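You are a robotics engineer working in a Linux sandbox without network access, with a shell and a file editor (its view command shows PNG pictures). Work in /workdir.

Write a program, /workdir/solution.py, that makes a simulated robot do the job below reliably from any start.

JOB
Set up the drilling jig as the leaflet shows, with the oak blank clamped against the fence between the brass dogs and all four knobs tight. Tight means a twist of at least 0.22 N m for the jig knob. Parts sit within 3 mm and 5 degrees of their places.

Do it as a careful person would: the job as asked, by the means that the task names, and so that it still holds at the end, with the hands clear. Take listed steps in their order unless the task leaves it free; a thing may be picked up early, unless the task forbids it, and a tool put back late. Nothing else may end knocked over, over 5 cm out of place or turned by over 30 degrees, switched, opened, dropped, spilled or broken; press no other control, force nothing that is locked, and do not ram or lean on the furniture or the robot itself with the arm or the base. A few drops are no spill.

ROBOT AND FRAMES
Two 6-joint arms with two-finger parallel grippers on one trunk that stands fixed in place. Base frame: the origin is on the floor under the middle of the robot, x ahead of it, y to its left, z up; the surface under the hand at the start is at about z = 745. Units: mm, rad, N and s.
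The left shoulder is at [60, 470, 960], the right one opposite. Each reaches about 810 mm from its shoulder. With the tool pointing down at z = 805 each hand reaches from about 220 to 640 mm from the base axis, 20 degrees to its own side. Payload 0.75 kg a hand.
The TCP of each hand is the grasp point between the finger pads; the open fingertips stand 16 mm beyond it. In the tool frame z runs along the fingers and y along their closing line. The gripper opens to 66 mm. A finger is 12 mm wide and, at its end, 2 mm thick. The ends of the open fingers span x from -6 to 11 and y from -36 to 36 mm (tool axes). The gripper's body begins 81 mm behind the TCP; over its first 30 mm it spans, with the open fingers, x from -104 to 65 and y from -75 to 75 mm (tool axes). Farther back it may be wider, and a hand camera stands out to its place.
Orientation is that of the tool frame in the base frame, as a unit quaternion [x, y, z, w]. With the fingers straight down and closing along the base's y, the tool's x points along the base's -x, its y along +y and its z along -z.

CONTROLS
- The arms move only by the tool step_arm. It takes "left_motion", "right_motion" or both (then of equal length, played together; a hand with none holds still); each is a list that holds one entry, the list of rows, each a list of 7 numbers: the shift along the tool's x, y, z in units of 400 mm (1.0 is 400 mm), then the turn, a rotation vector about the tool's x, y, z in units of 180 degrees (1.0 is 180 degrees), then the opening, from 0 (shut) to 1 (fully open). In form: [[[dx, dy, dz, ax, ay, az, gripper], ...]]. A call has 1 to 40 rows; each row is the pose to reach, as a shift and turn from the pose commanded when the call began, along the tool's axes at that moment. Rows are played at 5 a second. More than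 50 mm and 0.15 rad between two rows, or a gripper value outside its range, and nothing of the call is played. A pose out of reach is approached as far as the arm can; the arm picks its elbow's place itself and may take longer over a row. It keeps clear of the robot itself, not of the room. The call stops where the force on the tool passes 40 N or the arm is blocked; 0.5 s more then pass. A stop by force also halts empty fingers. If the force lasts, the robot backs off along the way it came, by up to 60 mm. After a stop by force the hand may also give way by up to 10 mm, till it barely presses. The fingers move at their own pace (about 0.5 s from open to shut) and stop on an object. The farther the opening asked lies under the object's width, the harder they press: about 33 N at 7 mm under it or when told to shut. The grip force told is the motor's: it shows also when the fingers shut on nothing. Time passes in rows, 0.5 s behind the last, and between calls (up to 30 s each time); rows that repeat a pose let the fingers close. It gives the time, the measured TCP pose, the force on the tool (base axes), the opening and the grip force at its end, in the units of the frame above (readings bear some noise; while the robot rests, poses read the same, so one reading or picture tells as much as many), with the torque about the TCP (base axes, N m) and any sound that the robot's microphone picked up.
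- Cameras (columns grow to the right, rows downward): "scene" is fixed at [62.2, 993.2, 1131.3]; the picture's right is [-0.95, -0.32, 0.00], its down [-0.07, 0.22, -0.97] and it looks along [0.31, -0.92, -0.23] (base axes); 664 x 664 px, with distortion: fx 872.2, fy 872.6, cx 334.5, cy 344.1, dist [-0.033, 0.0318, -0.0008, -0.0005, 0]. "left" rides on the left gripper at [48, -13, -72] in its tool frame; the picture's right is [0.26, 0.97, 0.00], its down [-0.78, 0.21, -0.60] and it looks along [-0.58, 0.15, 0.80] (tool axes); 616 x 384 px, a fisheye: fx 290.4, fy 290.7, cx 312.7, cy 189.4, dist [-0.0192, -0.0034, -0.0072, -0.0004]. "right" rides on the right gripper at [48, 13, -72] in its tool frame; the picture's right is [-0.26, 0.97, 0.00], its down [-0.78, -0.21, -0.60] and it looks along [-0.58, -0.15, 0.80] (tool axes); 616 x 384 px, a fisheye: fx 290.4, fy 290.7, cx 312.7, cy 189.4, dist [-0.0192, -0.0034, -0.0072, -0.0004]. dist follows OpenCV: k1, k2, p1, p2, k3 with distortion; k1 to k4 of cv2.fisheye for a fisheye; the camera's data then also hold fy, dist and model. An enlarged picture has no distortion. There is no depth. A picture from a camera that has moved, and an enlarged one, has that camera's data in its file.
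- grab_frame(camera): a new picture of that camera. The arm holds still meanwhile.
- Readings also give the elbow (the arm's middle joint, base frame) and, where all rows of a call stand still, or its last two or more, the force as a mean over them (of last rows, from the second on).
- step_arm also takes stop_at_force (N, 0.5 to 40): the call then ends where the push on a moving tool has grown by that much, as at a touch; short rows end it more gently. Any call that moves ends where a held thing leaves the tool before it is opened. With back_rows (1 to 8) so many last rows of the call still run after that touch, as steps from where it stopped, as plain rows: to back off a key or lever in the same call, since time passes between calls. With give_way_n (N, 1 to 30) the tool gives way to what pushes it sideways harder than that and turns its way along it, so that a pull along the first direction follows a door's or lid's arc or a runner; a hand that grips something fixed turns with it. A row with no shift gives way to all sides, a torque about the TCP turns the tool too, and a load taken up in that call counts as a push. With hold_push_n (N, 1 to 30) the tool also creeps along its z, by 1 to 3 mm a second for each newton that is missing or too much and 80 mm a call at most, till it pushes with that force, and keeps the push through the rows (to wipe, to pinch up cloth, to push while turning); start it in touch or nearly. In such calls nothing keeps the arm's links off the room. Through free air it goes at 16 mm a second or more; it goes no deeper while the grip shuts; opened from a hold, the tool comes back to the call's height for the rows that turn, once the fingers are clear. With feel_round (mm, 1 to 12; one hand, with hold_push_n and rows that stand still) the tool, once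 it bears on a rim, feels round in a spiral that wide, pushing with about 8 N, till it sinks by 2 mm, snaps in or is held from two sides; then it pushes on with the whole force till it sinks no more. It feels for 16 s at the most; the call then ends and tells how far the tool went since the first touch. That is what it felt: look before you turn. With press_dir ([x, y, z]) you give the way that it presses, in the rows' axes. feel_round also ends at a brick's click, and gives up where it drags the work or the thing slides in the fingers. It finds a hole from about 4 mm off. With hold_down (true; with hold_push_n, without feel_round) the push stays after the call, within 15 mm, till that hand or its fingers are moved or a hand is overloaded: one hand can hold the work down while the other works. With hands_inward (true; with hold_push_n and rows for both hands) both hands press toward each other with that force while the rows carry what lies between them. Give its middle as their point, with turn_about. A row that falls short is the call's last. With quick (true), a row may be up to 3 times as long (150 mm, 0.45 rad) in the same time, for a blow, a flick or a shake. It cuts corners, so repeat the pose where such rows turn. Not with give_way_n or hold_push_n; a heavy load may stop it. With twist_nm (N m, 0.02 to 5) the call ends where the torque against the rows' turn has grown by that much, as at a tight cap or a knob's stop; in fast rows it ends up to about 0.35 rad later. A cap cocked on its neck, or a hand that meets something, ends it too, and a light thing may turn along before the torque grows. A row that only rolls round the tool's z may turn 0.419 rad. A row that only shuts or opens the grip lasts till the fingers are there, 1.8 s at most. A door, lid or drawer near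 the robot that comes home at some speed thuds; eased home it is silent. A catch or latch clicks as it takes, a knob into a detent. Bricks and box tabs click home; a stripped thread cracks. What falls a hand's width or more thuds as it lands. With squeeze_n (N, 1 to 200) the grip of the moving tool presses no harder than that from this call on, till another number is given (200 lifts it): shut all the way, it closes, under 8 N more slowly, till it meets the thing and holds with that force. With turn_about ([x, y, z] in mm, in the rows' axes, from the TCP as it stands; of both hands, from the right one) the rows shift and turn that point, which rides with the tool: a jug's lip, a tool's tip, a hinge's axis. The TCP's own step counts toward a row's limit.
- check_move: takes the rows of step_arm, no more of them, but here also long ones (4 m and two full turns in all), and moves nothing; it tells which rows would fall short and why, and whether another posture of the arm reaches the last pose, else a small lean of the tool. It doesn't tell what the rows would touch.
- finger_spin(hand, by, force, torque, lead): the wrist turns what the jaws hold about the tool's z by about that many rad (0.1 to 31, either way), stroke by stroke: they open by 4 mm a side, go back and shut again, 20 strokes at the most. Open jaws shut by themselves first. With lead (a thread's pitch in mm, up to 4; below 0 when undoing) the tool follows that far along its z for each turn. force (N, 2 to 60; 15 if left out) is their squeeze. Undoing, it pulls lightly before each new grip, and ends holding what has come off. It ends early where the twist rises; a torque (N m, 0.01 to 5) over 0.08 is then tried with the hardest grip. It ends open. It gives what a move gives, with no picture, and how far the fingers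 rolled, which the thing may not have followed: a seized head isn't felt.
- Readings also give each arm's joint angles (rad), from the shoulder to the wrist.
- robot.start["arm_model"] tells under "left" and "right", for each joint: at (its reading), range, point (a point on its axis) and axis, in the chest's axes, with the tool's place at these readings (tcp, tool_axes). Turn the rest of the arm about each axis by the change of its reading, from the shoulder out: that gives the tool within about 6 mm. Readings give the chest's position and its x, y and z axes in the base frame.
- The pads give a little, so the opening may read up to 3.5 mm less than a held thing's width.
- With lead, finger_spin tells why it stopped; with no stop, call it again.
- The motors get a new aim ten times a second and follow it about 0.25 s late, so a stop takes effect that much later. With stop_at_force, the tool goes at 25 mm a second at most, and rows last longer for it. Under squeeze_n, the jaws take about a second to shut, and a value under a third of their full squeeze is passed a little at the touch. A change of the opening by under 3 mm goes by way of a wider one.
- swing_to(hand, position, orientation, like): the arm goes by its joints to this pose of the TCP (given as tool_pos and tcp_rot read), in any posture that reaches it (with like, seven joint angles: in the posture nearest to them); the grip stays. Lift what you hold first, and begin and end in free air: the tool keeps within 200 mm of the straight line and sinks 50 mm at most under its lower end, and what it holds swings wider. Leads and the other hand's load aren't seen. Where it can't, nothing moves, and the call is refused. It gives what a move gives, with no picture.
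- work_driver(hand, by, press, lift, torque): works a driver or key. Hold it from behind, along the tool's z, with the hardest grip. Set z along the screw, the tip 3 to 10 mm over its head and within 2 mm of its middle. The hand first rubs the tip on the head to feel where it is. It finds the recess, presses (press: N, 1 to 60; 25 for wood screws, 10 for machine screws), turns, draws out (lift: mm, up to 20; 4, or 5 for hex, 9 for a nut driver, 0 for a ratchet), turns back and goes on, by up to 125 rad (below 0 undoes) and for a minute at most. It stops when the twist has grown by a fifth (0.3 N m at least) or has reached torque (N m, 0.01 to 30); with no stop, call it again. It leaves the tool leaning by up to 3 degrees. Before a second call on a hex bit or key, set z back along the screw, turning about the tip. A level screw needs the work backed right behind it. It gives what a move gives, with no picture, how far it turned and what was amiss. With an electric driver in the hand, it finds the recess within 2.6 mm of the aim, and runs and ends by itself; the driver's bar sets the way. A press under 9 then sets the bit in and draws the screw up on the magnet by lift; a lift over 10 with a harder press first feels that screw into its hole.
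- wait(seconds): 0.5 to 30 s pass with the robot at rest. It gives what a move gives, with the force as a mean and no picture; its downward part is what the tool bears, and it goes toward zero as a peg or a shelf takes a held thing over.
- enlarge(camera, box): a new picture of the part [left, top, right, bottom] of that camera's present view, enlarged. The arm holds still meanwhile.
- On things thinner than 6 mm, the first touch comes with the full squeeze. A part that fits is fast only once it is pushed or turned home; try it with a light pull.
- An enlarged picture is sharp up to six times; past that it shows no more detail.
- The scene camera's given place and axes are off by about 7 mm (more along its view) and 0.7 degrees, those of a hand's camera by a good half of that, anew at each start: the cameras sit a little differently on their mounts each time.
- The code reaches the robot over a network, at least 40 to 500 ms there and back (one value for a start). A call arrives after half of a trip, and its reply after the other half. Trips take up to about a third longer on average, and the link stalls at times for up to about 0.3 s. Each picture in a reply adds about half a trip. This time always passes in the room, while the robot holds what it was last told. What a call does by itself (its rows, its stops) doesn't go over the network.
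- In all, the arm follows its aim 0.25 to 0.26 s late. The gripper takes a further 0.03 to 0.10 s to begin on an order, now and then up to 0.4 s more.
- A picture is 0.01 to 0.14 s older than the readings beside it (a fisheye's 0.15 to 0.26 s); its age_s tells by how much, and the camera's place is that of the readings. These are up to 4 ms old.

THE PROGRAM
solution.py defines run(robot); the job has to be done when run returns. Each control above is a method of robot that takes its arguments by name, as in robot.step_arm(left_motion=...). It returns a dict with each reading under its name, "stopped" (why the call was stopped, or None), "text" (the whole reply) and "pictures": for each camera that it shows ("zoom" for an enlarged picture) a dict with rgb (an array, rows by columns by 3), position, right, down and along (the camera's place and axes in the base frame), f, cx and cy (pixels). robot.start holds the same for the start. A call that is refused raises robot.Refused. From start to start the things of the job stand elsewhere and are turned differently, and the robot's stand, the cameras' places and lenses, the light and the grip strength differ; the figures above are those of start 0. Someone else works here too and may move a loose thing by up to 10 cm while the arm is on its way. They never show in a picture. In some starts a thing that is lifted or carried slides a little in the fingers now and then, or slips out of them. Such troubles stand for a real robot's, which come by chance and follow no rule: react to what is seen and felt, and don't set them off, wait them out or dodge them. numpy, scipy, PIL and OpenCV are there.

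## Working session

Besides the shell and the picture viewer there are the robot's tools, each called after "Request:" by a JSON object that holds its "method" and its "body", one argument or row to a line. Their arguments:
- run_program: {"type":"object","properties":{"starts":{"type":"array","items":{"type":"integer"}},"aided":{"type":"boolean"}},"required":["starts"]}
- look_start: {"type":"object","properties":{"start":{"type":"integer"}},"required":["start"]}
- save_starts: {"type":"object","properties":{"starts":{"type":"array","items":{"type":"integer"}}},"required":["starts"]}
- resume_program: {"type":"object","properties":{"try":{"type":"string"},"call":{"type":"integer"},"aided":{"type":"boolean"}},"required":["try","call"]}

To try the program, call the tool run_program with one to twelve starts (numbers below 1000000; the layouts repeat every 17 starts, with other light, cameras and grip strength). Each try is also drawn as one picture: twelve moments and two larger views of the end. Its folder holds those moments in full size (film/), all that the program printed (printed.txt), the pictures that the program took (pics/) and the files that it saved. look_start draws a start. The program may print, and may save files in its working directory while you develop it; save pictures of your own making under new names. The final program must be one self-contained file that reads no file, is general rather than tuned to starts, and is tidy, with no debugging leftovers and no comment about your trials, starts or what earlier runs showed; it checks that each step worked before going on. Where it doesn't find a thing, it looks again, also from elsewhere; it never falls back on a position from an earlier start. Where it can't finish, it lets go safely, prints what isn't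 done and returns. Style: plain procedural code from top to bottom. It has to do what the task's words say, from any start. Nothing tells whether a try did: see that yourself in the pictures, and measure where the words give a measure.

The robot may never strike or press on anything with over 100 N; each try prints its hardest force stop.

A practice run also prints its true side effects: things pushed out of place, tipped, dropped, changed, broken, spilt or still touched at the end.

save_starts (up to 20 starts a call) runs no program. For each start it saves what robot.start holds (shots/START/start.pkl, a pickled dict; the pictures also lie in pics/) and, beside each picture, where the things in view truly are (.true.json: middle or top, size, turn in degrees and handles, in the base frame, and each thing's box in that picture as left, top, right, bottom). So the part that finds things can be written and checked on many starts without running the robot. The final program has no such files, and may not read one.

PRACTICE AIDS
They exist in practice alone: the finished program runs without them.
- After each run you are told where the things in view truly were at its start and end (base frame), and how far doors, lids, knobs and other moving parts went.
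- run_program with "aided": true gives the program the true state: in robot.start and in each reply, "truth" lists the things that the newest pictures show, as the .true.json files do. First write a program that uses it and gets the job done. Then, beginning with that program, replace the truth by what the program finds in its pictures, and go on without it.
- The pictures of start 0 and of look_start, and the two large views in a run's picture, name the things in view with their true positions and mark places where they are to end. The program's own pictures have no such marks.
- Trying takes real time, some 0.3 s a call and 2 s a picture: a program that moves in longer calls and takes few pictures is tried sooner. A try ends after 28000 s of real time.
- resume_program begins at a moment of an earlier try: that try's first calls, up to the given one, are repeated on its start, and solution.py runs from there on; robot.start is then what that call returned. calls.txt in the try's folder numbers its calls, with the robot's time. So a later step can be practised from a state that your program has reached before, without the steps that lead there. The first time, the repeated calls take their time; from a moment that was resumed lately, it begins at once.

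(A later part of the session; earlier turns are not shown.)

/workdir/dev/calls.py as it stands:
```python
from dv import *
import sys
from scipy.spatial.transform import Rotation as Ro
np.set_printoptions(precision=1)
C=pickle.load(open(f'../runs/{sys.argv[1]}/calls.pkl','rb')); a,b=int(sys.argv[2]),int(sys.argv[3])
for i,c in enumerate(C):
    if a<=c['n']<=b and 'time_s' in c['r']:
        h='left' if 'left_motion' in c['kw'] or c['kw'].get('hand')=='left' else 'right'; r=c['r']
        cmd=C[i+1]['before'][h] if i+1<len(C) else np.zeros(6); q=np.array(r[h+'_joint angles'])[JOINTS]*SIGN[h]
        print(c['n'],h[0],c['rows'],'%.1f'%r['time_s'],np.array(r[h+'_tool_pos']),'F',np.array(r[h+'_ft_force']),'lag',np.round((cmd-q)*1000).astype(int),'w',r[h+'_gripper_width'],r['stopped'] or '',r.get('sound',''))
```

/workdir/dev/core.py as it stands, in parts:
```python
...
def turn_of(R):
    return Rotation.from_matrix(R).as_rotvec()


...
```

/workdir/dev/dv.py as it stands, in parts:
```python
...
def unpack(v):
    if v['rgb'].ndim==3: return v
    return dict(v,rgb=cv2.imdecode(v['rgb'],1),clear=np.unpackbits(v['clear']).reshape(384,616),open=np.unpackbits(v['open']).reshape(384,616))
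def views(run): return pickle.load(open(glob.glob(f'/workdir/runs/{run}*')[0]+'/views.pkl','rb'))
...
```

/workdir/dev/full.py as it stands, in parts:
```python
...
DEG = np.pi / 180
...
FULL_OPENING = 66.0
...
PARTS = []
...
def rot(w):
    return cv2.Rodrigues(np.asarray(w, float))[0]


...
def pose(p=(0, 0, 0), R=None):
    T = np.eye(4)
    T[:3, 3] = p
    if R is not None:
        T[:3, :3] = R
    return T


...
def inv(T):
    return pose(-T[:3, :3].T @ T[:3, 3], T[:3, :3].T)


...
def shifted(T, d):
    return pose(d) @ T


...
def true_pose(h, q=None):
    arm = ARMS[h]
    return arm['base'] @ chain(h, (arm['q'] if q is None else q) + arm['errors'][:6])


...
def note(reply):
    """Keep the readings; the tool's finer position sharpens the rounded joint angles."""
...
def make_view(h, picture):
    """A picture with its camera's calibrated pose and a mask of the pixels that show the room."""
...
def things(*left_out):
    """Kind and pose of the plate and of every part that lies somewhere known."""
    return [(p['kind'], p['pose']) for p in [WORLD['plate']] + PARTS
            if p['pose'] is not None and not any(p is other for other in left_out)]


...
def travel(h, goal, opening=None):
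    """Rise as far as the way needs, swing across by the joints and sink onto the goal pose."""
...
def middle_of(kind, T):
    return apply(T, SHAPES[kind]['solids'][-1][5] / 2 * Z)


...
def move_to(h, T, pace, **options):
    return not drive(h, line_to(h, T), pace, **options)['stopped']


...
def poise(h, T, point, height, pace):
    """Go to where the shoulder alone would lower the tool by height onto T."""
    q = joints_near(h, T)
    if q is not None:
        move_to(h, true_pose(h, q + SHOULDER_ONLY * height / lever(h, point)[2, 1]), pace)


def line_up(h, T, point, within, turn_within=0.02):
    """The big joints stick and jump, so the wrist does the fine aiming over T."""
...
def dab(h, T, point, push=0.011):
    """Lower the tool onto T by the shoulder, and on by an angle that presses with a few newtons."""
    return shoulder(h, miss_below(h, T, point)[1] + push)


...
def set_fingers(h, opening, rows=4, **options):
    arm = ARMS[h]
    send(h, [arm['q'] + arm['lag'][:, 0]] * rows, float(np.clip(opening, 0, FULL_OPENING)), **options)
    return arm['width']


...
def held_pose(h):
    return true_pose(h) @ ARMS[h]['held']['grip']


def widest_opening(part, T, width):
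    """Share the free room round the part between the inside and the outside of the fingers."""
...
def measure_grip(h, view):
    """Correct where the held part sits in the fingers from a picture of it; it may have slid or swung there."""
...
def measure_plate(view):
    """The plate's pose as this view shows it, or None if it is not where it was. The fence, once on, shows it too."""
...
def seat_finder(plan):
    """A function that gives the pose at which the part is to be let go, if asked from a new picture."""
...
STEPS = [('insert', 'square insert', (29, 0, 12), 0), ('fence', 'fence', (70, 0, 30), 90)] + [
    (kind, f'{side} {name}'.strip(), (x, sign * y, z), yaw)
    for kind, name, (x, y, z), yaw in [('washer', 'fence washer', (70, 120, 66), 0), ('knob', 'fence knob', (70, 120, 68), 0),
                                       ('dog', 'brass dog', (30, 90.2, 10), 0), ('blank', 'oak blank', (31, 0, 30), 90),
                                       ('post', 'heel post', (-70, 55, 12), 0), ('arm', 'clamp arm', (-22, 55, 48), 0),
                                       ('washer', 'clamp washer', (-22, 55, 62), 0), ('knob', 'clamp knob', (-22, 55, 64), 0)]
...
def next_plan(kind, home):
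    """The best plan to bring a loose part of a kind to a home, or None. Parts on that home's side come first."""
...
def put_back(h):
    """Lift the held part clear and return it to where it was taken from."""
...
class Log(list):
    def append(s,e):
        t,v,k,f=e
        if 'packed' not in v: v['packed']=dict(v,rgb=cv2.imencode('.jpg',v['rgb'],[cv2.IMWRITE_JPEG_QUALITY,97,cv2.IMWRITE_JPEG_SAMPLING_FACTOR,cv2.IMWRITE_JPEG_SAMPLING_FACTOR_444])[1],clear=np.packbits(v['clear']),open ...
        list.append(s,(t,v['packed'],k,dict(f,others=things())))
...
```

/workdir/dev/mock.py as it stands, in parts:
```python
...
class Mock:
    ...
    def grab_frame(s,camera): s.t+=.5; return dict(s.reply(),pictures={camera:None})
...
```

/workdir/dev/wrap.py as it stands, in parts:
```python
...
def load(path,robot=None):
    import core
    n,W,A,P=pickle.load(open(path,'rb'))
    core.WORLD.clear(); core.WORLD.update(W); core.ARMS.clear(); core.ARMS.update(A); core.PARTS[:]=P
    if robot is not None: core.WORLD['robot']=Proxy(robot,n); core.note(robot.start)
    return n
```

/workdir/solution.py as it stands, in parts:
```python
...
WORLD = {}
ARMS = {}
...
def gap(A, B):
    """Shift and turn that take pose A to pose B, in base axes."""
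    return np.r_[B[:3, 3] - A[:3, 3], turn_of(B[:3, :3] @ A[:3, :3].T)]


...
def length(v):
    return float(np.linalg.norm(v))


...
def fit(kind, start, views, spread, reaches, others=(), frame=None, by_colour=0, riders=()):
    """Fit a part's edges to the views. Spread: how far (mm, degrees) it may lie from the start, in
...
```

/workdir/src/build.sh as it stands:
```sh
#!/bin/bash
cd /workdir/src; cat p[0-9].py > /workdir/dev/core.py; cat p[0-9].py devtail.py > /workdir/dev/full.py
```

```bash
cd /workdir/runs; wc -l 021*/out.txt; grep -n "^==\|^tighten\|Stopped" 021_start9/out.txt; awk '/^tighten/{c++} c>=1' 021_start9/out.txt | grep -v "^  plate\|^  home" | cut -c1-170 | head -60
```

```text
   547 021_start0/out.txt
   162 021_start1/out.txt
    47 021_start13/out.txt
    46 021_start2/out.txt
   273 021_start5/out.txt
   734 021_start9/out.txt
  1809 total
21:== insert [29.  0. 12.] left cost 2.9 staged call 78 142.5
26:== insert [29.  0. 12.] right cost 0.1  call 92 168.4
36:== fence [70.  0. 30.] right cost 0.3  call 114 207.7
47:== washer [ 70. 120.  66.] right cost 2.7  call 136 250.9
58:== washer [  70. -120.   66.] right cost 1.0  call 158 287.1
68:== knob [ 70. 120.  68.] right cost 2.1  call 179 320.9
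111:== knob [ 70. 120.  68.] right cost 2.6  call 280 497.8
155:== knob [ 70. 120.  68.] right cost 3.2  call 374 665.9
198:== knob [ 70. 120.  68.] right cost 3.4  call 478 865.3
241:== knob [ 70. 120.  68.] right cost 3.5  call 574 1040.4
292:== knob [ 70. 120.  68.] right cost 4.0  call 677 1224.3
335:== knob [ 70. 120.  68.] left cost 3.8 staged call 780 1402.7
340:== knob [ 70. 120.  68.] right cost 3.2  call 796 1434.7
383:== knob [ 70. 120.  68.] left cost 3.8 staged call 899 1616.2
388:== knob [ 70. 120.  68.] right cost 1.8  call 913 1640.6
399:tighten right tilt 37 window 115 call 939
504:== knob [  70. -120.   68.] right cost 0.1  call 1063 1955.3
547:== knob [  70. -120.   68.] right cost 0.5  call 1161 2121.7
590:== knob [  70. -120.   68.] right cost 0.9  call 1261 2288.6
633:== knob [  70. -120.   68.] right cost 1.2  call 1361 2454.7
636:== knob [  70. -120.   68.] right cost 1.6  call 1367 2461.3
679:== knob [  70. -120.   68.] right cost 1.8  call 1467 2629.8
690:tighten right tilt 0 window 335 call 1486
722:tighten right tilt 0 window 335 call 1523
733:Stopped at the right fence knob: it did not come tight. Not done: right fence knob, left brass dog, right brass dog, oak blank, left heel post, right heel post, left clamp arm, right clamp arm, left clamp washer, right clamp washer, left clamp knob, right clamp knob.
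tighten right tilt 37 window 115 call 939
  stroke 97 [-1.9 -0.2 -3.5  0.1  0.4 -0.2] w 34.8 10.7 tq -0.02 F [-7.7, -8.9, 0.3] 1697.7
  stroke 60 [-1.5 -0.2 -3.4  0.2  0.4 -0.1] w 34.7 12.7 tq 0.13 F [-3.1, -3.9, 0.8] 1703.9
  stroke 60 [-2.1  0.1 -3.2  0.   0.4 -0. ] w 34.7 11.0 tq -0.01 F [-9.2, -9.7, 0.5] 1710.2
   above 6.7 slip -0 turned 3.8 False
  stroke 60 [-3.   1.3 -3.1  0.2  0.5  0. ] w 34.8 11.7 tq 0.09 F [-6.8, -7.7, -0.2] 1717.5
  stroke 60 [-3.   1.  -2.7  0.3  0.4  0.3] w 34.6 12.0 tq -0.07 F [-7.0, -8.0, -0.5] 1723.7
  stroke 60 [-2.9  0.9 -2.8  0.1  0.3 -0.1] w 34.8 12.4 tq -0.03 F [-7.2, -9.5, 1.2] 1730.0
   above 6.8 slip -0 turned 6.9 False
  stroke 60 [-3.2  2.  -3.4  0.2  0.4  0.2] w 35.0 11.9 tq 0.01 F [-6.8, -7.6, 0.0] 1737.3
  stroke 60 [-4.6  2.5 -3.7  0.2  0.4  0.2] w 34.7 11.0 tq -0.06 F [-7.5, -8.6, 0.6] 1743.6
  stroke 60 [-4.1  2.3 -3.3  0.1  0.5  0.3] w 34.8 11.1 tq -0.01 F [-7.4, -9.2, 0.1] 1749.8
   above 6.1 slip -1 turned 10.1 False
  stroke 59 [-1.8  1.3 -1.1  0.4  0.2  0.1] w 35.0 10.7 tq -0.01 F [-7.1, -9.0, 2.2] 1757.1
  stroke 60 [-1.6  1.  -0.9  0.4  0.1  0.1] w 34.8 10.6 tq -0.00 F [-6.2, -7.8, 1.2] 1763.4
  stroke 60 [-2.5  1.3 -1.2  0.3  0.2  0.2] w 34.6 11.2 tq -0.04 F [-7.2, -8.9, 1.8] 1769.7
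   above 5.2 slip 1 turned 13.2 False
  stroke 61 [-3.   1.1 -2.8  0.1  0.5  0.1] w 34.8 11.7 tq -0.02 F [-8.1, -9.0, 0.0] 1777.0
  stroke 60 [-2.9  1.3 -1.3  0.1  0.3  0.3] w 34.8 11.9 tq -0.00 F [-8.3, -8.8, 1.3] 1783.4
  stroke 60 [-2.1  0.7 -0.6  0.3  0.1  0.1] w 34.8 12.2 tq 0.04 F [-6.4, -8.4, 1.6] 1789.6
   above 4.2 slip 1 turned 16.3 False
  stroke 61 [-2.   0.7 -2.4  0.2  0.4 -0.1] w 34.9 11.1 tq -0.02 F [-7.7, -9.2, 0.8] 1796.9
  stroke 60 [-2.9  0.9 -2.1  0.2  0.2  0.3] w 34.8 12.1 tq -0.03 F [-6.9, -8.9, -0.3] 1803.1
  stroke 60 [-3.   0.8 -2.   0.   0.3 -0.2] w 34.7 11.9 tq -0.01 F [-6.9, -9.3, 0.1] 1809.3
   above 3.8 slip -0 turned 19.5 False
  stroke 60 [-3.1  1.8 -1.2  0.3  0.2  0.1] w 34.8 12.1 tq -0.04 F [-7.0, -9.0, 1.4] 1816.7
  stroke 60 [-3.1  1.8 -1.8  0.6  0.3  0.3] w 34.8 11.6 tq -0.04 F [-5.6, -6.4, -1.0] 1822.9
  stroke 60 [-2.4  1.5 -1.2  0.5  0.2  0.2] w 34.6 11.6 tq -0.06 F [-6.6, -7.4, 0.6] 1829.3
   above 2.9 slip 1 turned 22.6 False
  stroke 61 [-5.2  1.7 -5.3  0.2  0.5  0. ] w 34.6 11.9 tq -0.08 F [-6.7, -8.1, -0.2] 1836.7
  stroke 60 [-2.6  0.8 -0.7  0.2  0.2 -0. ] w 34.9 11.1 tq -0.03 F [-6.6, -9.5, 1.5] 1842.9
  stroke 60 [-3.2  1.2 -2.   0.   0.3  0.1] w 34.9 11.9 tq -0.01 F [-7.5, -8.6, 1.0] 1849.3
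   above 2.2 slip 0 turned 25.8 False
  stroke 60 [-2.6  1.  -1.9  0.4  0.3 -0. ] w 34.9 11.3 tq -0.04 F [-5.0, -6.7, -0.6] 1856.6
   above 1.9 slip -1 turned 26.8 False
  stroke 59 [-2.2  1.1 -1.4  0.3  0.   0. ] w 34.6 11.8 tq -0.01 F [-6.4, -8.2, 0.9] 1863.9
   above 1.8 slip 0 turned 27.9 False
  stroke 60 [-2.1  0.9 -1.   0.5  0.2 -0.2] w 34.6 12.1 tq -0.01 F [-6.0, -7.8, 1.2] 1871.3
   above 1.7 slip -0 turned 28.9 False
  stroke 60 [-2.3  0.9 -2.5  0.3  0.2  0. ] w 34.9 11.2 tq -0.00 F [-6.8, -8.0, 0.6] 1878.5
   above 1.2 slip -1 turned 30.0 False
  stroke 42 [-2.   0.9 -0.9  0.6  0.1  0.1] w 34.7 11.8 tq 0.01 F [-4.1, -5.6, 0.3] 1885.5
   above 1.6 slip 0 turned 30.7 False
  stroke 78 [-1.7  0.9 -2.7  0.3  0.2  0.3] w 35.0 11.5 tq -0.02 F [-5.5, -7.6, -0.2] 1893.3
   above 1.9 slip -0 turned 32.1 False
  stroke 60 [-1.7  0.5 -2.1  0.   0.2 -0.1] w 34.6 11.1 tq 0.00 F [-6.7, -8.3, 1.4] 1900.7
   above 0.6 slip 0 turned 33.1 False
  stroke 42 [-2.2  0.9 -1.2  0.6  0.2  0.1] w 34.7 12.4 tq -0.13 F [-4.4, -5.7, 0.2] 1907.5
   above 0.9 slip 0 turned 33.8 False
  stroke 78 [-1.6  0.4 -2.   0.3  0.2 -0.2] w 35.1 11.8 tq -0.04 F [-6.1, -8.2, 1.6] 1915.4
   above 1.2 slip -1 turned 35.2 False
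  stroke 42 [-1.1  0.8 -0.5  0.5  0.1  0.4] w 34.9 11.8 tq 0.09 F [-2.9, -3.9, 0.8] 1922.3
   above 0.6 slip 1 turned 35.9 False
  stroke 78 [-1.   0.6 -0.5  0.2  0.1  0.4] w 34.6 12.2 tq 0.13 F [-6.0, -8.7, 2.3] 1930.4
   above -0.0 slip 1 turned 37.3 False
  stroke 42 [-2.1  0.4 -2.7 -0.3  0.1  0.6] w 37.9 13.2 tq 0.33 F [-3.3, -5.2, 0.1] 1937.5
   above 0.3 slip 13 turned 38.0 False
  stroke 10 [-0.7  0.3 -1.6 -0.6 -0.6  1. ] w 36.8 13.9 tq 0.39 F [6.8, 5.0, -2.3] 1944.6
   above 0.5 slip 9 turned 38.5 True
  overview [ 0.5  0.1  0.5  0.1 -0.1  0. ] match 0.97 good 215
```

```bash
cd /workdir/runs; sed -n '68,112p' 021_start9/out.txt | cut -c1-190; echo ...; sed -n '679,733p' 021_start9/out.txt | grep -v "^  plate" | cut -c1-170
```

```text
== knob [ 70. 120.  68.] right cost 2.1  call 179 320.9
pick knob right tilt 22 [335.7 119.6 756.1] [ 0.1  0.4 -0.8] match 0.88 seen 1.00 fill 0.84
  miss [0.2 2.1 0.7] width 34.6
  grip [-0.   0.6 -4.5  0.  -1.   0.2] match 0.89 good 78 [0.2 0.2 0.2 0.4 0.3 0.4]
  plate [-0.3  0.5 -0.6 -0.1  0.1 -0.1] match 0.88 good 43 [0.4 0.3 0.5]
  dab 0 aim [0. 0. 0.] poised [ 0.5 -0.7 -0.   0.  -0. ] landed [ 2.3  0.6  4.3  0.3 -0.4  0.2] F 7.4
    stirred [ 2.6  1.1  4.3  0.5 -0.1 -0. ] F 4.2
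  grip [ 0.1  0.  -0.2  0.   0.2  0.1] match 0.89 good 77 [0.2 0.2 0.2 0.4 0.3 0.4]
  plate [-0.3 -0.4 -0.2 -0.   0.   0. ] match 0.88 good 42 [0.4 0.3 0.5]
  dab 1 aim [0. 0. 0.] poised [-0.2  0.   0.3  0.2 -0. ] landed [-0.8  0.1  0.   0.1  0.4  0.1] F 7.2
    stirred [-0.7  0.1 -0.   0.   0.7  0. ] F 9.4
  dab 2 aim [ 0.4 -0.6  0. ] poised [ 0.6  0.7 -0.1  0.3 -0.1] landed [ 2.1  0.7  3.7  0.1  0.1 -0. ] F 7.0
    stirred [2.3 0.9 3.6 0.1 0.2 0. ] F 5.3
  grip [-0.4 -0.1  0.1  0.2 -1.5 -0.2] match 0.92 good 80 [0.2 0.2 0.2 0.4 0.3 0.4]
  plate [ 0.1  0.4 -0.1 -0.   0.  -0. ] match 0.85 good 40 [0.4 0.3 0.5]
  dab 3 aim [0.1 1.  0. ] poised [ 0.3 -0.1  0.  -0.   0.3] landed [ 2.6  2.2  3.4  0.4 -0.6  0.3] F 5.4
    stirred [ 2.9  2.8  3.6  0.7 -0.2 -0.1] F 5.8
  dab 4 aim [-1.  -0.8  0. ] poised [ 1.2 -0.7 -0.1 -0.2  0.1] landed [ 1.8 -0.   3.7  0.3 -0.8  0.2] F 6.8
    stirred [ 2.1  0.5  3.6  0.7 -0.5 -0. ] F 11.3
  grip [-0.1 -0.   0.1  0.1  0.   0.1] match 0.92 good 81 [0.2 0.2 0.2 0.4 0.3 0.4]
  plate [ 0.4  0.  -0.1 -0.   0.  -0. ] match 0.85 good 40 [0.4 0.2 0.5]
  dab 5 aim [ 1.4 -0.1  0. ] poised [-0.2  0.1 -0.   0.2  0. ] landed [ 2.1  0.8  3.5  0.1 -0.1  0.1] F 6.7
    stirred [ 3.8  1.9  3.8  0.5 -0.2 -0.1] F 8.2
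  dab 6 aim [-1.1  1.1  0. ] poised [-0.1  0.4  0.3 -0.1  0.1] landed [ 0.   2.8  3.7  0.6 -0.3  0.2] F 7.6
    stirred [ 0.1  2.9  3.6  0.5 -0.3 -0. ] F 6.4
  grip [ 0.   0.  -0.   0.   0.1  0.1] match 0.91 good 80 [0.2 0.2 0.2 0.4 0.3 0.4]
  plate [-0.2 -0.4 -0.3 -0.1  0.   0.1] match 0.89 good 42 [0.4 0.2 0.5]
  dab 7 aim [ 0.1 -1.8  0. ] poised [-0.  -0.6 -0.3 -0.4  0. ] landed [ 1.4 -1.1  3.8  0.1 -0.7  0. ] F 7.7
    stirred [ 2.9  0.1  3.7  0.4 -0.8 -0.1] F 8.6
  dab 8 aim [1.2 1.5 0. ] poised [-0.4 -0.2  0.4 -0.   0.2] landed [ 2.1  2.   3.8  0.6 -0.4  0.3] F 6.7
    stirred [ 3.4  3.4  3.7  1.  -0.4 -0.1] F 6.5
  grip [ 0.  -0.  -0.1  0.1  0.   0.1] match 0.90 good 79 [0.2 0.2 0.2 0.4 0.3 0.4]
  plate [-0.1  0.1  0.   0.   0.  -0.1] match 0.80 good 36 [0.4 0.3 0.5]
  dab 9 aim [-2.  -0.3  0. ] poised [ 0.3  0.1  0.1 -0.1  0.2] landed [-1.   0.2 -0.4  0.4 -0.3  0. ] F 7.2
    stirred [-1.   0.2 -0.6  0.4 -0.1  0. ] F 10.3
  dab 10 aim [ 1.8 -1.2  0. ] poised [-0.2 -0.1  0.2 -1.  -0. ] landed [ 2.5 -0.6  3.7  0.6 -1.2 -0.1] F 7.4
    stirred [ 4.3  1.2  3.2  1.1 -1.4 -0.2] F 5.8
  grip [-0.1  0.1 -0.  -0.2 -0.6 -0.1] match 0.91 good 78 [0.2 0.2 0.2 0.4 0.3 0.4]
  plate [-0.  -0.  -0.2 -0.   0.1  0.1] match 0.84 good 38 [0.4 0.3 0.5]
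  dab 11 aim [-0.5  2.2  0. ] poised [ 0.5 -0.   0.1 -0.1  0.1] landed [ 1.3  3.8  3.7  0.5 -0.4  0. ] F 5.7
    stirred [ 1.7  4.1  3.7  0.5 -0.1 -0. ] F 6.0
  grip [ 0.8 -0.1  2.5  0.1 -0.5 -0.1] match 0.92 good 81 [0.3 0.2 0.2 0.4 0.3 0.4]
  set down [335.8 120.  755.3] [-1.1  1.4  4.3  0.2  0.2 -0.1]
== knob [ 70. 120.  68.] right cost 2.6  call 280 497.8
pick knob right tilt 30 [334.7 121.4 755.3] [ 1.5 -0.4  0.3] match 0.93 seen 1.00 fill 0.84
...
== knob [  70. -120.   68.] right cost 1.8  call 1467 2629.8
pick knob right tilt 20 [ 360.8 -437.7  755.1] [-0.5  0.  -0. ] match 0.96 seen 0.90 fill 0.69
  miss [ 0.2  0.2 -0. ] width 34.3
  grip [-0.2  0.6 -3.6 -0.1 -0.2  0. ] match 0.86 good 63 [0.2 0.3 0.3 0.7 0.6 0.3]
  dab 0 aim [0. 0. 0.] poised [ 0.5  0.  -0.1 -0.1 -0.1] landed [ 1.4 -0.5 -1.8 -0.1  0.  -0.1] F 2.6
    stirred [ 1.4 -0.5 -1.9  0.1  0.4 -0. ] F 4.1
  turned [  0.5  -1.8  -2.2  -0.1   0.6 -39.6] [3.9, 0.0, 3.0]
  pulled [  0.1  -1.9  -2.   -0.3   0.6 -39.4] [3.4, 1.1, -9.3]
  home [ 0.1 -0.1 -1.6  0.3 -0.2 20.5] match 1.00 good 88 fill 0.71
tighten right tilt 0 window 335 call 1486
  home [ 0.2  0.   0.3  0.1  0.2 -0.2] match 0.98 good 96 fill 0.76
  stroke 323 [-0.5  0.3 -0.5  0.   0.   0.3] w 35.1 11.2 tq 0.12 F [1.3, 0.5, -0.4] 2675.1
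  stroke 300 [-1.4 -0.3 -0.2  0.   0.3 -0.2] w 34.8 11.3 tq 0.08 F [0.5, 0.0, 1.0] 2685.3
  stroke 300 [-0.2  0.5  0.5  0.1 -0.1  0.2] w 35.0 11.4 tq 0.10 F [0.5, -0.3, 0.3] 2695.5
  home [  0.2  -0.1  -2.5  -0.   -0.2 -21.9] match 0.91 good 91 fill 0.80
   above 3.7 slip 1 turned 16.1 False
  stroke 301 [-1.3 -0.2 -0.2  0.   0.3  0.1] w 34.7 11.4 tq 0.05 F [-5.7, -2.3, -0.6] 2706.8
  home [ 0.4 -0.2 -0.9 -0.4 -0.5 -0.9] match 0.94 good 93 fill 0.80
   above 2.8 slip 0 turned 21.4 False
  stroke 300 [ 0.6  1.4  1.8  0.1 -0.3  0.5] w 35.2 11.7 tq 0.08 F [-0.9, -1.2, 0.5] 2718.6
  home [ 0.2 -0.2 -1.1 -0.1 -0.2  1.4] match 0.93 good 93 fill 0.81
   above 1.7 slip 1 turned 26.6 False
  stroke 301 [-0.8  0.1 -0.4 -0.   0.1  0. ] w 34.6 12.0 tq 0.08 F [-3.5, -0.1, 0.4] 2729.9
  home [ 0.3 -0.1 -1.1  0.1 -0.4 -1.2] match 0.92 good 91 fill 0.79
   above 0.6 slip 0 turned 31.9 False
  stroke 282 [ 0.1  0.9  0.6  0.1 -0.2 -0. ] w 34.7 11.6 tq 0.08 F [0.9, 0.7, -0.6] 2741.1
  home [ 0.3 -0.  -0.8 -0.2 -0.2 18.6] match 0.97 good 96 fill 0.79
   above -0.3 slip 1 turned 36.8 False
# 1515 STOPPED stopped in row 17 (right hand): the held thing left the tool; the commanded pose is now the measured one stopped in row 17 (right hand): the held thing lef
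  stroke 319 [  -3.5  -13.     1.8   -2.1   -1.8 -174.6] w 0.2 0.1 tq -0.05 F [1.5, 1.6, -0.5] 2751.1
  home [ 0.7  0.1 -2.2  1.   0.2 17.7] match 0.20 good 20 fill 0.34
   above -0.3 None turned 42.4 False
  overview [ 8.5 -0.8  0.4 -0.  -0.3  4.7] match 0.92 good 218
  fence [-0.2 -0.  -0.   0.   0.  -0. ] match 0.98
tighten right tilt 0 window 335 call 1523
  home [-0.1  0.1 -1.   0.4  0.2 16.3] match 0.98 good 94 fill 0.80
# 1528 STOPPED stopped in row 19 (right hand): the held thing left the tool; the commanded pose is now the measured one stopped in row 19 (right hand): the held thing lef
  stroke 280 [ 12.7 -24.4   0.2  -1.9   0.  111.3] w 0.0 0.0 tq -0.02 F [1.2, 1.0, -0.2] 2771.8
  home [-0.4  0.   0.3 -0.8 -0.6 23.8] match 0.18 good 15 fill 0.44
   above -1.3 None turned 4.9 False
  overview [-3.9 -4.3 -1.4  0.   0.1 -1.6] match 0.44 good 92
  overview [-7.  -4.5 -0.   0.1  0.  -4.1] match 0.90 good 237
  fence [ 0.3 -0.4 -0.1 -0.  -0.   0.1] match 0.95
Stopped at the right fence knob: it did not come tight. Not done: right fence knob, left brass dog, right brass dog, oak blank, left heel post, right heel post, left clam
```

```bash
cd /workdir/dev; grep -l "twist_nm\|finger_spin" *.py ../runs/*/solution.py 2>/dev/null | head; ls ../runs/021_start9 | head -30; cat > t20.py <<'E'
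from dv import *
import sys
np.set_printoptions(precision=1)
for run in sys.argv[1:]:
    n,W,A,P=pickle.load(open(f'../runs/{run}/state0.pkl','rb')); WORLD.update(W); ARMS.update(A)
    for h in A: print(run,h,'q',A[h]['errors'][:6]*57.3,'base',A[h]['errors'][6:9],A[h]['errors'][9:12]*57.3,'mount',A[h]['errors'][12:15],A[h]['errors'][15:]*57.3)
    c=0
    for i,(t,v,k,f) in enumerate(views(run)):
        if t=='pick' and c<8:
            c+=1; v=unpack(v)
            g=fit(k,f['pose'],[v],(6,6,8,1,1,4),(5,4,3,2,2,2),f['others'] and [o for o in f['others'] if length(o[1][:3,3]-f['pose'][:3,3])>8])
            print(i,k,v['hand'],f['pose'][:3,3],'free',gap(f['pose'],g['pose'])[:3],'%.2f %.2f'%(f['match'],g['match']),'glare %.2f'%g['glare'],np.sqrt(np.diag(g['covariance']))[:3])
E
python t20.py 021_start9 021_start0 021_start1
```

```text
../runs/016_start0/solution.py
../runs/017_start0/solution.py
../runs/018_start0/solution.py
../runs/019_start0/solution.py
calls.pkl
calls.txt
film
film.png
out.txt
pics
printed.txt
solution.py
state0.pkl
state1.pkl
state2.pkl
state3.pkl
state4.pkl
state5.pkl
views.pkl
021_start9 left q [ 1.  -0.3  0.  -2.1  0.1  0.6] base [0.3 0.9 0.1] [-0.1  0.3  0. ] mount [-6.3 -1.1  2.4] [-0.2 -0.1  0. ]
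021_start9 right q [ 0.6  0.1  0.1 -1.  -1.6  4.2] base [-0.3 -0.9 -0.4] [ 0.1 -0.1  0. ] mount [-2.  -0.   0.9] [ 0.1 -0.4  0.1]
36 insert left [484.8  61.8 754.2] free [ 0.1  0.  -0.3] 0.99 0.99 glare 0.30 [0.2 0.2 0.4]
38 insert right [413.5 -59.6 785. ] free [ 0.1  0.  -0.2] 0.84 0.85 glare 0.09 [0.1 0.2 0.3]
43 fence right [ 324.  -169.6  755.6] free [ 0.   0.1 -0.2] 1.00 1.00 glare 0.09 [0.9 0.5 0.5]
49 washer right [361.7  39.8 763.4] free [ 0.3  0.  -0.4] 0.87 0.87 glare -0.05 [0.6 0.1 0.8]
54 washer right [ 307.3 -379.9  763.5] free [ 0.4 -0.  -1. ] 0.90 0.98 glare -0.30 [0.3 0.1 0.9]
59 knob right [335.8 120.  755.3] free [ 0.   0.1 -0.1] 0.88 0.87 glare -0.16 [0.3 0.2 0.3]
75 knob right [336.1 121.  755.6] free [-0.  0.  0.] 0.93 0.93 glare -0.11 [0.3 0.2 0.3]
91 knob right [337.4 123.4 754.8] free [-0.1 -0.  -0.2] 0.96 0.96 glare -0.34 [0.3 0.3 0.4]
021_start0 left q [-0.  -0.4  0.1  1.5 -0.5 -0.4] base [ 0.2 -2.4 -1.4] [-0.1  0.3 -0. ] mount [-5.   3.6 -0. ] [-0.2  0.  -0. ]
021_start0 right q [ 1.1  0.1 -0.3 -2.7 -1.8  0.2] base [-0.2  2.4 -1.1] [-0.2  0.   0. ] mount [ 6.7  1.5 -6.3] [-0.1 -0.  -0. ]
26 insert right [454.3  53.2 753.8] free [ 0.   0.1 -0.2] 0.83 0.84 glare 0.00 [0.3 0.1 0.3]
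42 insert left [455.7  56.  754.3] free [-0.1 -0.   0.1] 0.98 0.96 glare 0.26 [0.1 0.1 0.2]
91 insert left [439.6  -0.6 772. ] free [ 0.1 -0.2  0.4] 0.98 0.96 glare -0.44 [0.3 0.1 0.2]
93 insert right [413.5 -55.9 784.4] free [ 0.1  0.1 -0.4] 0.93 0.97 glare -0.12 [0.2 0.2 0.4]
100 fence right [ 325.1 -168.8  755.3] free [ 0.5  1.1 -1. ] 1.00 1.00 glare 0.12 [1.6 0.1 1.3]
106 washer right [362.8  41.3 763.8] free [ 0.8  0.1 -1. ] 0.84 0.85 glare -0.07 [0.7 0.2 0.9]
157 washer right [306.8  41.  763.4] free [ 0.6  0.  -0.9] 0.85 0.82 glare -0.06 [0.6 0.1 0.8]
208 washer right [ 365.7 -379.1  763.3] free [ 1.  -0.4 -1.4] 0.85 0.84 glare 0.24 [0.7 0.1 1. ]
021_start1 left q [-2.4 -0.4 -0.5  4.5 -2.9 -1.1] base [-0.7 -2.2 -1.5] [ 0.5  0.7 -0.1] mount [-0.5  1.9  0.8] [-0.3 -0.2 -0. ]
021_start1 right q [-1.3  0.2 -0.2  0.3  2.3 -1.8] base [ 0.7  2.2 -0.2] [-0.1 -0.1 -0. ] mount [ 3.1 -6.5  0.6] [-0.1 -0.1 -0. ]
26 insert right [504.3  -5.  754.4] free [ 0.1  0.4 -0.8] 0.82 0.91 glare 0.22 [0.2 0.1 0.3]
39 fence right [ 368.3 -224.1  755.6] free [ 0.1  0.1 -0.1] 1.00 1.00 glare 0.33 [0.8 0.5 0.5]
47 washer right [410.5 -14.4 763.8] free [ 1.   0.2 -1.5] 0.85 0.87 glare -0.16 [0.6 0.1 0.8]
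51 washer right [354.9 -13.8 763.7] free [ 0.3  0.1 -0.4] 0.84 0.84 glare 0.00 [0.6 0.1 0.8]
56 washer right [ 402.2 -435.2  763.2] free [ 0.6 -0.1 -1.6] 0.96 1.00 glare -0.02 [0.4 0.1 1. ]
61 knob right [379.9  54.9 755. ] free [ 0.4  0.2 -0.5] 0.89 0.85 glare 0.13 [0.3 0.2 0.4]
```

```bash
cd /workdir; grep -n "twist_nm\|finger_spin" runs/01[6-9]_start0/solution.py | cut -c1-220; python - <<'E'
import json,glob
f=sorted(glob.glob('/workdir/shots/9/pics/*.true.json'))[0]; d=json.load(open(f)); print(type(d)); L=d if isinstance(d,list) else d.get('things',d)
for t in L[:30]:
    if 'knob' in t['name'] or 'plate' in t['name']: print(t)
E
tail -5 runs/021_start9/printed.txt | cut -c1-400; for r in 016 017 018 019; do echo == $r; grep -i "twist\|spin\|STOP" runs/${r}_start0/out.txt | cut -c1-260 | head -8; done
```

```text
runs/016_start0/solution.py:20:        r=note(rb.finger_spin(hand=h,by=12.5,force=12,lead=1.25,torque=.07)); print('spin',where(h,seat),r['time_s'],extra(r))
runs/017_start0/solution.py:20:        r=note(rb.finger_spin(hand=h,by=12.5,force=12,lead=1.25,torque=.07)); print('spin',where(h,seat),r['time_s'],extra(r))
runs/018_start0/solution.py:29:        r=note(rb.finger_spin(hand=h,by=12.5,force=12,lead=1.25,torque=.07)); print('spin',where(h,seat),r['time_s'],extra(r))
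runs/019_start0/solution.py:23:        r=note(rb.finger_spin(hand=h,by=12.5,force=12,lead=1.25,torque=.07)); print('spin',where(h,seat),r['time_s'],extra(r))
<class 'dict'>
{'name': 'drilling jig plate', 'centre': [470.0, -170.0, 796.0], 'size': [300.0, 200.0, 79.0], 'yaw': -90.0, 'tilt': 0, 'foot_top_z': [756.0, 835.0], 'box': [41, 51, 201, 216]}
{'name': 'jig knob', 'centre': [333.0, 120.0, 767.0], 'size': [41.0, 36.0, 23.0], 'yaw': 160.0, 'tilt': 0, 'foot_top_z': [756.0, 779.0], 'box': [277, 84, 306, 114]}
{'name': 'jig knob', 'centre': [344.0, -435.0, 767.0], 'size': [41.0, 36.0, 23.0], 'yaw': 102.0, 'tilt': 0, 'foot_top_z': [756.0, 779.0], 'box': [16, 58, 38, 91]}
Stopped at the right fence knob: it did not come tight. Not done: right fence knob, left brass dog, right brass dog, oak blank, left heel post, right heel post, left clamp arm, right clamp arm, left clamp washer, right clamp washer, left clamp knob, right clamp knob.
calls 1540 real 5944

== 016
== 017
# 181 STOPPED stopped in row 7 (right hand): the held thing left the tool; the commanded pose is now the measured one
turn 0.8 [-27.56  23.31 -11.93  -0.92   3.8  -94.82] [-0.02, 0.05, -0.05] [-4.1, -1.3, 0.1] lag6 0.093 stopped in row 7 (right hand): the held thing left the tool; the commanded pose is now the measured one
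# 184 STOPPED the jaws are shut, and hold nothing
spin [-23.15  51.33  21.7    6.06   3.99 -79.96] 323.2 fingers rolled: 0.0 | strokes: 0 | stopped: the jaws are shut, and hold nothing
# 186 STOPPED the jaws are shut, and hold nothing
spin [-23.35  51.43  22.02   6.08   3.99 -79.94] 325.8 fingers rolled: 0.0 | strokes: 0 | stopped: the jaws are shut, and hold nothing
# 188 STOPPED the jaws are shut, and hold nothing
spin [-23.44  51.83  22.31   6.11   3.99 -79.91] 328.4 fingers rolled: 0.0 | strokes: 0 | stopped: the jaws are shut, and hold nothing
== 018
== 019
# 122 STOPPED the twist at the wrist rose to the torque asked for
spin [ -5.2  -2.  -12.    0.3   2.2  25.3] 276.2 fingers rolled: 0.541 | strokes: 2 | stopped: the twist at the wrist rose to the torque asked for
```

```bash
cd /workdir; cp solution.py dev/sol_021.py; cat > src/exphead.py <<'E'

def load_state(path):
    n,W,A,P=pickle.load(open(path,'rb')); rb=WORLD['robot']; WORLD.update(W); ARMS.clear(); ARMS.update(A); PARTS[:]=P; rb.n=n; WORLD['log']=Log(); note(rb.start)
def of(kind): return [p for p in PARTS if p['kind']==kind]
def extra(r): return ' | '.join(l for l in r['text'].split('\n') if not l.startswith(('left','right','chest','time')))
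def step_home(k): return STEPS[k][0],pose(STEPS[k][2],rot(STEPS[k][3]*DEG*Z))
def truth_near(h,name,T,tag):
    r=WORLD['robot'].grab_frame(camera=h); v=make_view(h,r['pictures'][h]); L=r['truth']; L=L if isinstance(L,list) else L.get('things',L)
    pl=[t for t in L if 'plate' in t['name']]
    c=[t for t in L if name in t['name']]
    if c:
        t=min(c,key=lambda t:length(np.array(t['centre'])-T)); print('TRUTH',tag,'mine',T,'true',t['centre'],t['foot_top_z'],'tilt',t['tilt'],'diff',np.array(t['centre'])-T,'plate',pl and pl[0]['centre'],WORLD['plate']['pose'][:3,3],'tool',true_pose(h)[:3,3])
    else: print('TRUTH',tag,'not seen')
    WORLD['log'].append((tag,v,'plate',WORLD['plate'].copy())); return v
def job(robot):
    WORLD.clear(); WORLD['robot']=robot; body(robot)
E
cat > dev/e1.py <<'E'
def body(rb):
    load_state('/workdir/runs/021_start9/state0.pkl')
    for k in (4,5):
        kind,home=step_home(k); plan=next_plan(kind,home); h,part=plan['hand'],plan['part']; G=plan['grasp']['pose']
        print('plan',h,plan['cost'],'lands' in plan)
        travel(h, shifted(plan['source'] @ G, 48 * Z), FULL_OPENING)
        v=truth_near(h,'knob',middle_of(kind,part['pose']),'above')
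        part['pose']=fit(kind, plan['source'], [v], (4,4,1,1,1,4), (10, 7, 4, 3, 2, 2), things(part), by_colour=2)['pose']
        T=part['pose']@G
        move_to(h, shifted(T, 22 * Z), 13.0, opening=widest_opening(part, T, 37)); poise(h, T, 10 * Z, 6, 4.0); line_up(h, T, 10 * Z, 1.0, 0.03); dab(h, T, 10 * Z, 0.0)
        v=truth_near(h,'knob',middle_of(kind,part['pose']),'around')
        f=fit(kind,part['pose'],[v],(3,3,4,1,1,4),(8,6,4,3,2,2)); print('  fit around',gap(part['pose'],f['pose'])[:3],f['match'],'q',ARMS[h]['q']*1000); WORLD['log'].append(('around',v,kind,f))
        set_fingers(h,0,5)
        v=truth_near(h,'knob',middle_of(kind,part['pose']),'shut')
        f=fit(kind,part['pose'],[v],(3,3,4,1,1,4),(8,6,4,3,2,2)); print('  fit shut',gap(part['pose'],f['pose'])[:3],f['match'],'q',ARMS[h]['q']*1000); WORLD['log'].append(('shut',v,kind,f))
        part.update(grip=inv(true_pose(h))@part['pose'],width=37,last=part['pose'],pose=None); ARMS[h]['held']=part
        move_to(h, shifted(true_pose(h), 30 * Z), 10.0, free=False)
        v=truth_near(h,'knob',middle_of(kind,held_pose(h)),'lifted'); g=part['grip']; measure_grip(h,v); print('   ->',middle_of(kind,held_pose(h))); part['grip']=g
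        seat_of=seat_finder(plan)
        travel(h, shifted(plan['target']@inv(part['grip']),22*Z))
        v=truth_near(h,'knob',middle_of(kind,held_pose(h)),'over'); seat=seat_of(True); print('   ->',middle_of(kind,held_pose(h)),'seat',seat[:3,3])
        T=shifted(seat@inv(part['grip']),[3,0,0]); foot=part['grip'][:3,3]
        poise(h,T,foot,6,3.5); line_up(h,T,foot,0.5,0.03)
        truth_near(h,'knob',middle_of(kind,held_pose(h)),'poised')
        dab(h,T,foot); v=truth_near(h,'knob',middle_of(kind,held_pose(h)),'landed'); print('  landed',gap(seat,held_pose(h))[:3],rb.log[-1]['r'][h+'_ft_force']); measure_grip(h,v); measure_plate(v)
        put_back(h)
E
cat > src/mk.sh <<'E'
#!/bin/bash
cd /workdir; src/build.sh; cat dev/full.py src/exphead.py dev/$1 > solution.py
E
chmod +x src/mk.sh; src/mk.sh e1.py; python -c "
import pickle;print(pickle.load(open('/workdir/runs/021_start9/state0.pkl','rb'))[0])"
```

```text
78
```

Request:
{"method": "resume_program", "body": {
  "try": "021_start9",
  "call": 78,
  "aided": true
}}

```text
start 9: the program ran to its end; ended at 231 s after 58 calls; force stops 0; side effects: none; picture: runs/022_start9/film.png
truly, at the start (base frame, mm): drilling jig plate middle [470.0, -170.0, 796.0], turned -90.0 degrees; square insert middle [481.0, 61.0, 765.0], turned -110.0 degrees; cherry fence middle [320.0, -170.0, 774.0], turned -90.0 degrees; oak blank middle [535.0, -450.0, 765.0], turned -90.0 degrees; brass dog middle [535.0, 40.0, 776.0], turned -90.0 degrees; blue heel post middle [277.0, -11.0, 778.0], turned -139.0 degrees; red clamp arm middle [454.0, -548.0, 763.0], turned -179.0 degrees; brass dog middle [535.0, 100.0, 776.0], turned -90.0 degrees; blue heel post middle [482.0, 2.0, 778.0], turned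 -18.0 degrees; red clamp arm middle [404.0, -430.0, 763.0], turned 0.0 degrees; wide washer middle [358.0, 40.0, 765.0], turned -90.0 degrees; wide washer middle [358.0, -380.0, 765.0], turned -90.0 degrees; wide washer middle [302.0, 40.0, 765.0], turned -90.0 degrees; wide washer middle [302.0, -380.0, 765.0], turned -90.0 degrees; jig knob middle [333.0, 120.0, 767.0], turned 160.0 degrees; jig knob middle [344.0, -435.0, 767.0], turned 102.0 degrees
truly, at the end (base frame, mm): drilling jig plate middle [470.0, -170.0, 796.0], turned -90.0 degrees; square insert middle [481.0, 61.0, 765.0], turned -110.0 degrees; cherry fence middle [320.0, -170.0, 774.0], turned -90.0 degrees; oak blank middle [535.0, -450.0, 765.0], turned -90.0 degrees; brass dog middle [535.0, 40.0, 776.0], turned -90.0 degrees; blue heel post middle [277.0, -11.0, 778.0], turned -139.0 degrees; red clamp arm middle [454.0, -548.0, 763.0], turned -179.0 degrees; brass dog middle [535.0, 100.0, 776.0], turned -90.0 degrees; blue heel post middle [482.0, 2.0, 778.0], turned -18.0 degrees; red clamp arm middle [404.0, -430.0, 763.0], turned 0.0 degrees; wide washer middle [358.0, 40.0, 765.0], turned -90.0 degrees; wide washer middle [358.0, -380.0, 765.0], turned -90.0 degrees; wide washer middle [302.0, 40.0, 765.0], turned -90.0 degrees; wide washer middle [302.0, -380.0, 765.0], turned -90.0 degrees; jig knob middle [335.0, 122.0, 767.0], turned 159.0 degrees; jig knob middle [349.0, -434.0, 767.0], turned 101.0 degrees
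  set down [ 349.4 -435.   755. ] [ 6.   0.9  4.   0.  -1.  -0.5]
calls 136 real 185
```

```bash
cd /workdir; cut -c1-230 runs/022_start9/out.txt
```

```text
plan right 2.094451423667951 False
TRUTH above mine [335.7 119.6 767.6] true [333.0, 120.0, 767.0] [756.0, 779.0] tilt 0 diff [-2.7  0.4 -0.6] plate [470.0, -170.0, 796.0] [ 474.1 -169.3  756. ] tool [334.6 118.5 820.5]
TRUTH around mine [335.5 119.8 767. ] true [333.0, 120.0, 767.0] [756.0, 779.0] tilt 0 diff [-2.5  0.2 -0. ] plate [470.0, -170.0, 796.0] [ 474.1 -169.3  756. ] tool [336.2 119.  780. ]
  fit around [ 0.5  0.3 -0. ] 0.8807339449541285 q [1172.7 1111.8  703.2 -178.3 1030.1  500.8]
TRUTH shut mine [335.5 119.8 767. ] true [334.0, 120.0, 768.0] [756.0, 779.0] tilt 0 diff [-1.5  0.2  1. ] plate [470.0, -170.0, 796.0] [ 474.1 -169.3  756. ] tool [336.9 119.  779.8]
  fit shut [ 1.5 -0.  -0. ] 0.9325842696629213 q [1172.8 1124.3  677.1 -180.  1052.3  500.7]
TRUTH lifted mine [332.4 114.8 783.8] true [333.0, 114.0, 781.0] [768.0, 793.0] tilt 2 diff [ 0.6 -0.8 -2.8] plate [470.0, -170.0, 796.0] [ 474.1 -169.3  756. ] tool [335.8 113.9 792.7]
  grip [-1.2 -1.   0.5  0.2 -0.7 -0.3] match 0.92 good 82 [0.2 0.2 0.2 0.4 0.3 0.4]
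   -> [335.7 114.4 779.8]
TRUTH over mine [543.2 -54.5 856.7] true [543.0, -55.0, 854.0] [842.0, 866.0] tilt 2 diff [-0.2 -0.5 -2.7] plate [470.0, -170.0, 796.0] [ 474.1 -169.3  756. ] tool [546.9 -53.8 866.4]
  grip [-1.1 -1.   0.5  0.4 -0.5 -0.2] match 0.90 good 81 [0.3 0.2 0.2 0.4 0.3 0.4]
  plate [-0.3  0.1 -0.3  0.1  0.1 -0.1] match 1.00 good 50 [0.5 0.5 0.7]
   -> [546.6 -53.3 853.3] seat [543.6 -49.2 834.7]
TRUTH poised mine [548.  -48.  857.3] true [546.0, -49.0, 854.0] [842.0, 866.0] tilt 1 diff [-2.  -1.  -3.3] plate [470.0, -170.0, 796.0] [ 473.8 -169.3  756. ] tool [549.8 -48.4 866.4]
TRUTH landed mine [550.1 -48.1 850. ] true [548.0, -49.0, 847.0] [835.0, 859.0] tilt 1 diff [-2.1 -0.9 -3. ] plate [470.0, -170.0, 796.0] [ 473.8 -169.3  756. ] tool [552.  -48.5 858.8]
  landed [ 8.5  1.3 -0.3] [-7.4, -6.7, 4.9]
  grip [ 0.  -0.1 -0.   0.3  0.  -0.1] match 0.88 good 80 [0.3 0.2 0.2 0.4 0.3 0.4]
  plate [-0.1 -0.1 -0.3  0.   0.1  0. ] match 1.00 good 51 [0.5 0.5 0.7]
  grip [ 0. -0.  0.  0. -0.  0.] match 0.91 good 82 [0.2 0.2 0.2 0.4 0.3 0.4]
  set down [335.4 119.9 755.5] [ 0.7  2.9  4.1  0.8 -0.  -0.1]
plan right 0.13580988120638166 False
TRUTH above mine [ 349.8 -435.3  767.1] true [344.0, -435.0, 767.0] [756.0, 779.0] tilt 0 diff [-5.8  0.3 -0.1] plate [470.0, -170.0, 796.0] [ 473.7 -169.4  756. ] tool [ 353.8 -434.7  829.1]
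TRUTH around mine [ 349.5 -435.   766.5] true [344.0, -435.0, 767.0] [756.0, 779.0] tilt 0 diff [-5.5 -0.   0.5] plate [470.0, -170.0, 796.0] [ 473.7 -169.4  756. ] tool [ 350.8 -435.9  776.9]
  fit around [0.1 0.1 0.3] 0.8842105263157894 q [ 110.4  270.  2322.9   12.1  577.3  373. ]
TRUTH shut mine [ 349.5 -435.   766.5] true [345.0, -436.0, 768.0] [756.0, 779.0] tilt 0 diff [-4.5 -1.   1.5] plate [470.0, -170.0, 796.0] [ 473.7 -169.4  756. ] tool [ 351.3 -436.5  776.9]
  fit shut [ 0.6 -0.5  0.3] 0.8765432098765432 q [ 110.9  271.9 2319.3    5.   581.9  378.8]
TRUTH lifted mine [ 351.8 -434.7  798.5] true [347.0, -436.0, 796.0] [784.0, 807.0] tilt 0 diff [-4.8 -1.3 -2.5] plate [470.0, -170.0, 796.0] [ 473.7 -169.4  756. ] tool [ 353.3 -437.   805. ]
  grip [-1.  -0.3 -0.3  0.1 -0.5 -0.3] match 0.90 good 72 [0.2 0.2 0.2 0.5 0.4 0.4]
   -> [ 352.3 -436.1  794.9]
TRUTH over mine [ 543.4 -289.4  866.3] true [540.0, -291.0, 863.0] [852.0, 875.0] tilt 1 diff [-3.4 -1.6 -3.3] plate [470.0, -170.0, 796.0] [ 473.7 -169.4  756. ] tool [ 546.2 -290.   872.8]
  grip [-0.6 -0.3 -0.  -0.1  0.6 -0.3] match 0.93 good 75 [0.2 0.2 0.2 0.5 0.4 0.3]
  plate [ 0.3 -0.  -0.1  0.  -0.   0.2] match 0.99 good 123 [0.1 0.1 0.2]
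   -> [ 544.6 -290.3  862.4] seat [ 544.8 -289.   834.8]
TRUTH poised mine [ 548.9 -287.7  850.5] true [545.0, -290.0, 847.0] [835.0, 860.0] tilt 1 diff [-3.9 -2.3 -3.5] plate [470.0, -170.0, 796.0] [ 474.  -169.4  756. ] tool [ 550.6 -288.5  856.8]
TRUTH landed mine [ 549.8 -288.9  849.7] true [545.0, -291.0, 847.0] [835.0, 859.0] tilt 1 diff [-4.8 -2.1 -2.7] plate [470.0, -170.0, 796.0] [ 474.  -169.4  756. ] tool [ 551.4 -289.3  856.2]
  landed [ 5.5 -0.5 -0.5] [-4.4, -1.9, 10.5]
  grip [-0.1  0.  -0.  -0.  -0.2 -0. ] match 0.96 good 78 [0.2 0.2 0.2 0.5 0.4 0.3]
  plate [-0.   0.1 -0.   0.   0.  -0. ] match 1.00 good 105 [0.1 0.1 0.2]
  grip [-0.1  0.  -0.3  0.  -0.8 -0.1] match 0.89 good 71 [0.2 0.2 0.2 0.5 0.4 0.4]
  set down [ 349.4 -435.   755. ] [ 6.   0.9  4.   0.  -1.  -0.5]
calls 136 real 185
```

```bash
cd /workdir/dev; cat > t21.py <<'E'
from dv import *
import sys
np.set_printoptions(precision=2)
for run in sys.argv[1:]:
    n,W,A,P=pickle.load(open(f'../runs/{run}/state0.pkl','rb'))
    for h in A: print(run,h,'lens',A[h]['lens'][:3,3], np.degrees(turn_of(A[h]['lens'][:3,:3])))
E
python t21.py 021_start9 021_start0 021_start1 021_start5; python calls.py 021_start9 0 3
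```

```text
021_start9 left lens [ 49.39 -12.01 -75.86] [-31.03 -24.45  72.19]
021_start9 right lens [ 48.21  12.89 -76.75] [-26.27 -33.3  100.93]
021_start0 left lens [ 49.   -12.11 -75.91] [-31.15 -24.35  72.28]
021_start0 right lens [ 48.2   11.58 -76.82] [-26.47 -33.3  100.93]
021_start1 left lens [ 48.81 -11.44 -76.77] [-31.05 -24.65  72.07]
021_start1 right lens [ 49.77  12.49 -75.24] [-26.26 -33.36 100.82]
021_start5 left lens [ 48.67 -12.02 -74.39] [-31.15 -24.4   72.15]
021_start5 right lens [ 49.11  12.25 -76.85] [-26.41 -33.31 100.88]
1 l 0 0.8 [ 260.5  128.5 1077.9] F [0.5 0.1 1.3] lag [ 0 -7 -1  1  2 -1] w 66.1  
2 r 0 1.8 [ 386.1 -157.3  970. ] F [1.2 0.5 1.6] lag [ 0 -8 -1  2 -1  0] w 66.0  
3 l 11 5.4 [298.6 439.9 993.3] F [ 3.3 -1.4  0.9] lag [  6 -10  -5   2  -4   1] w 66.1  
```

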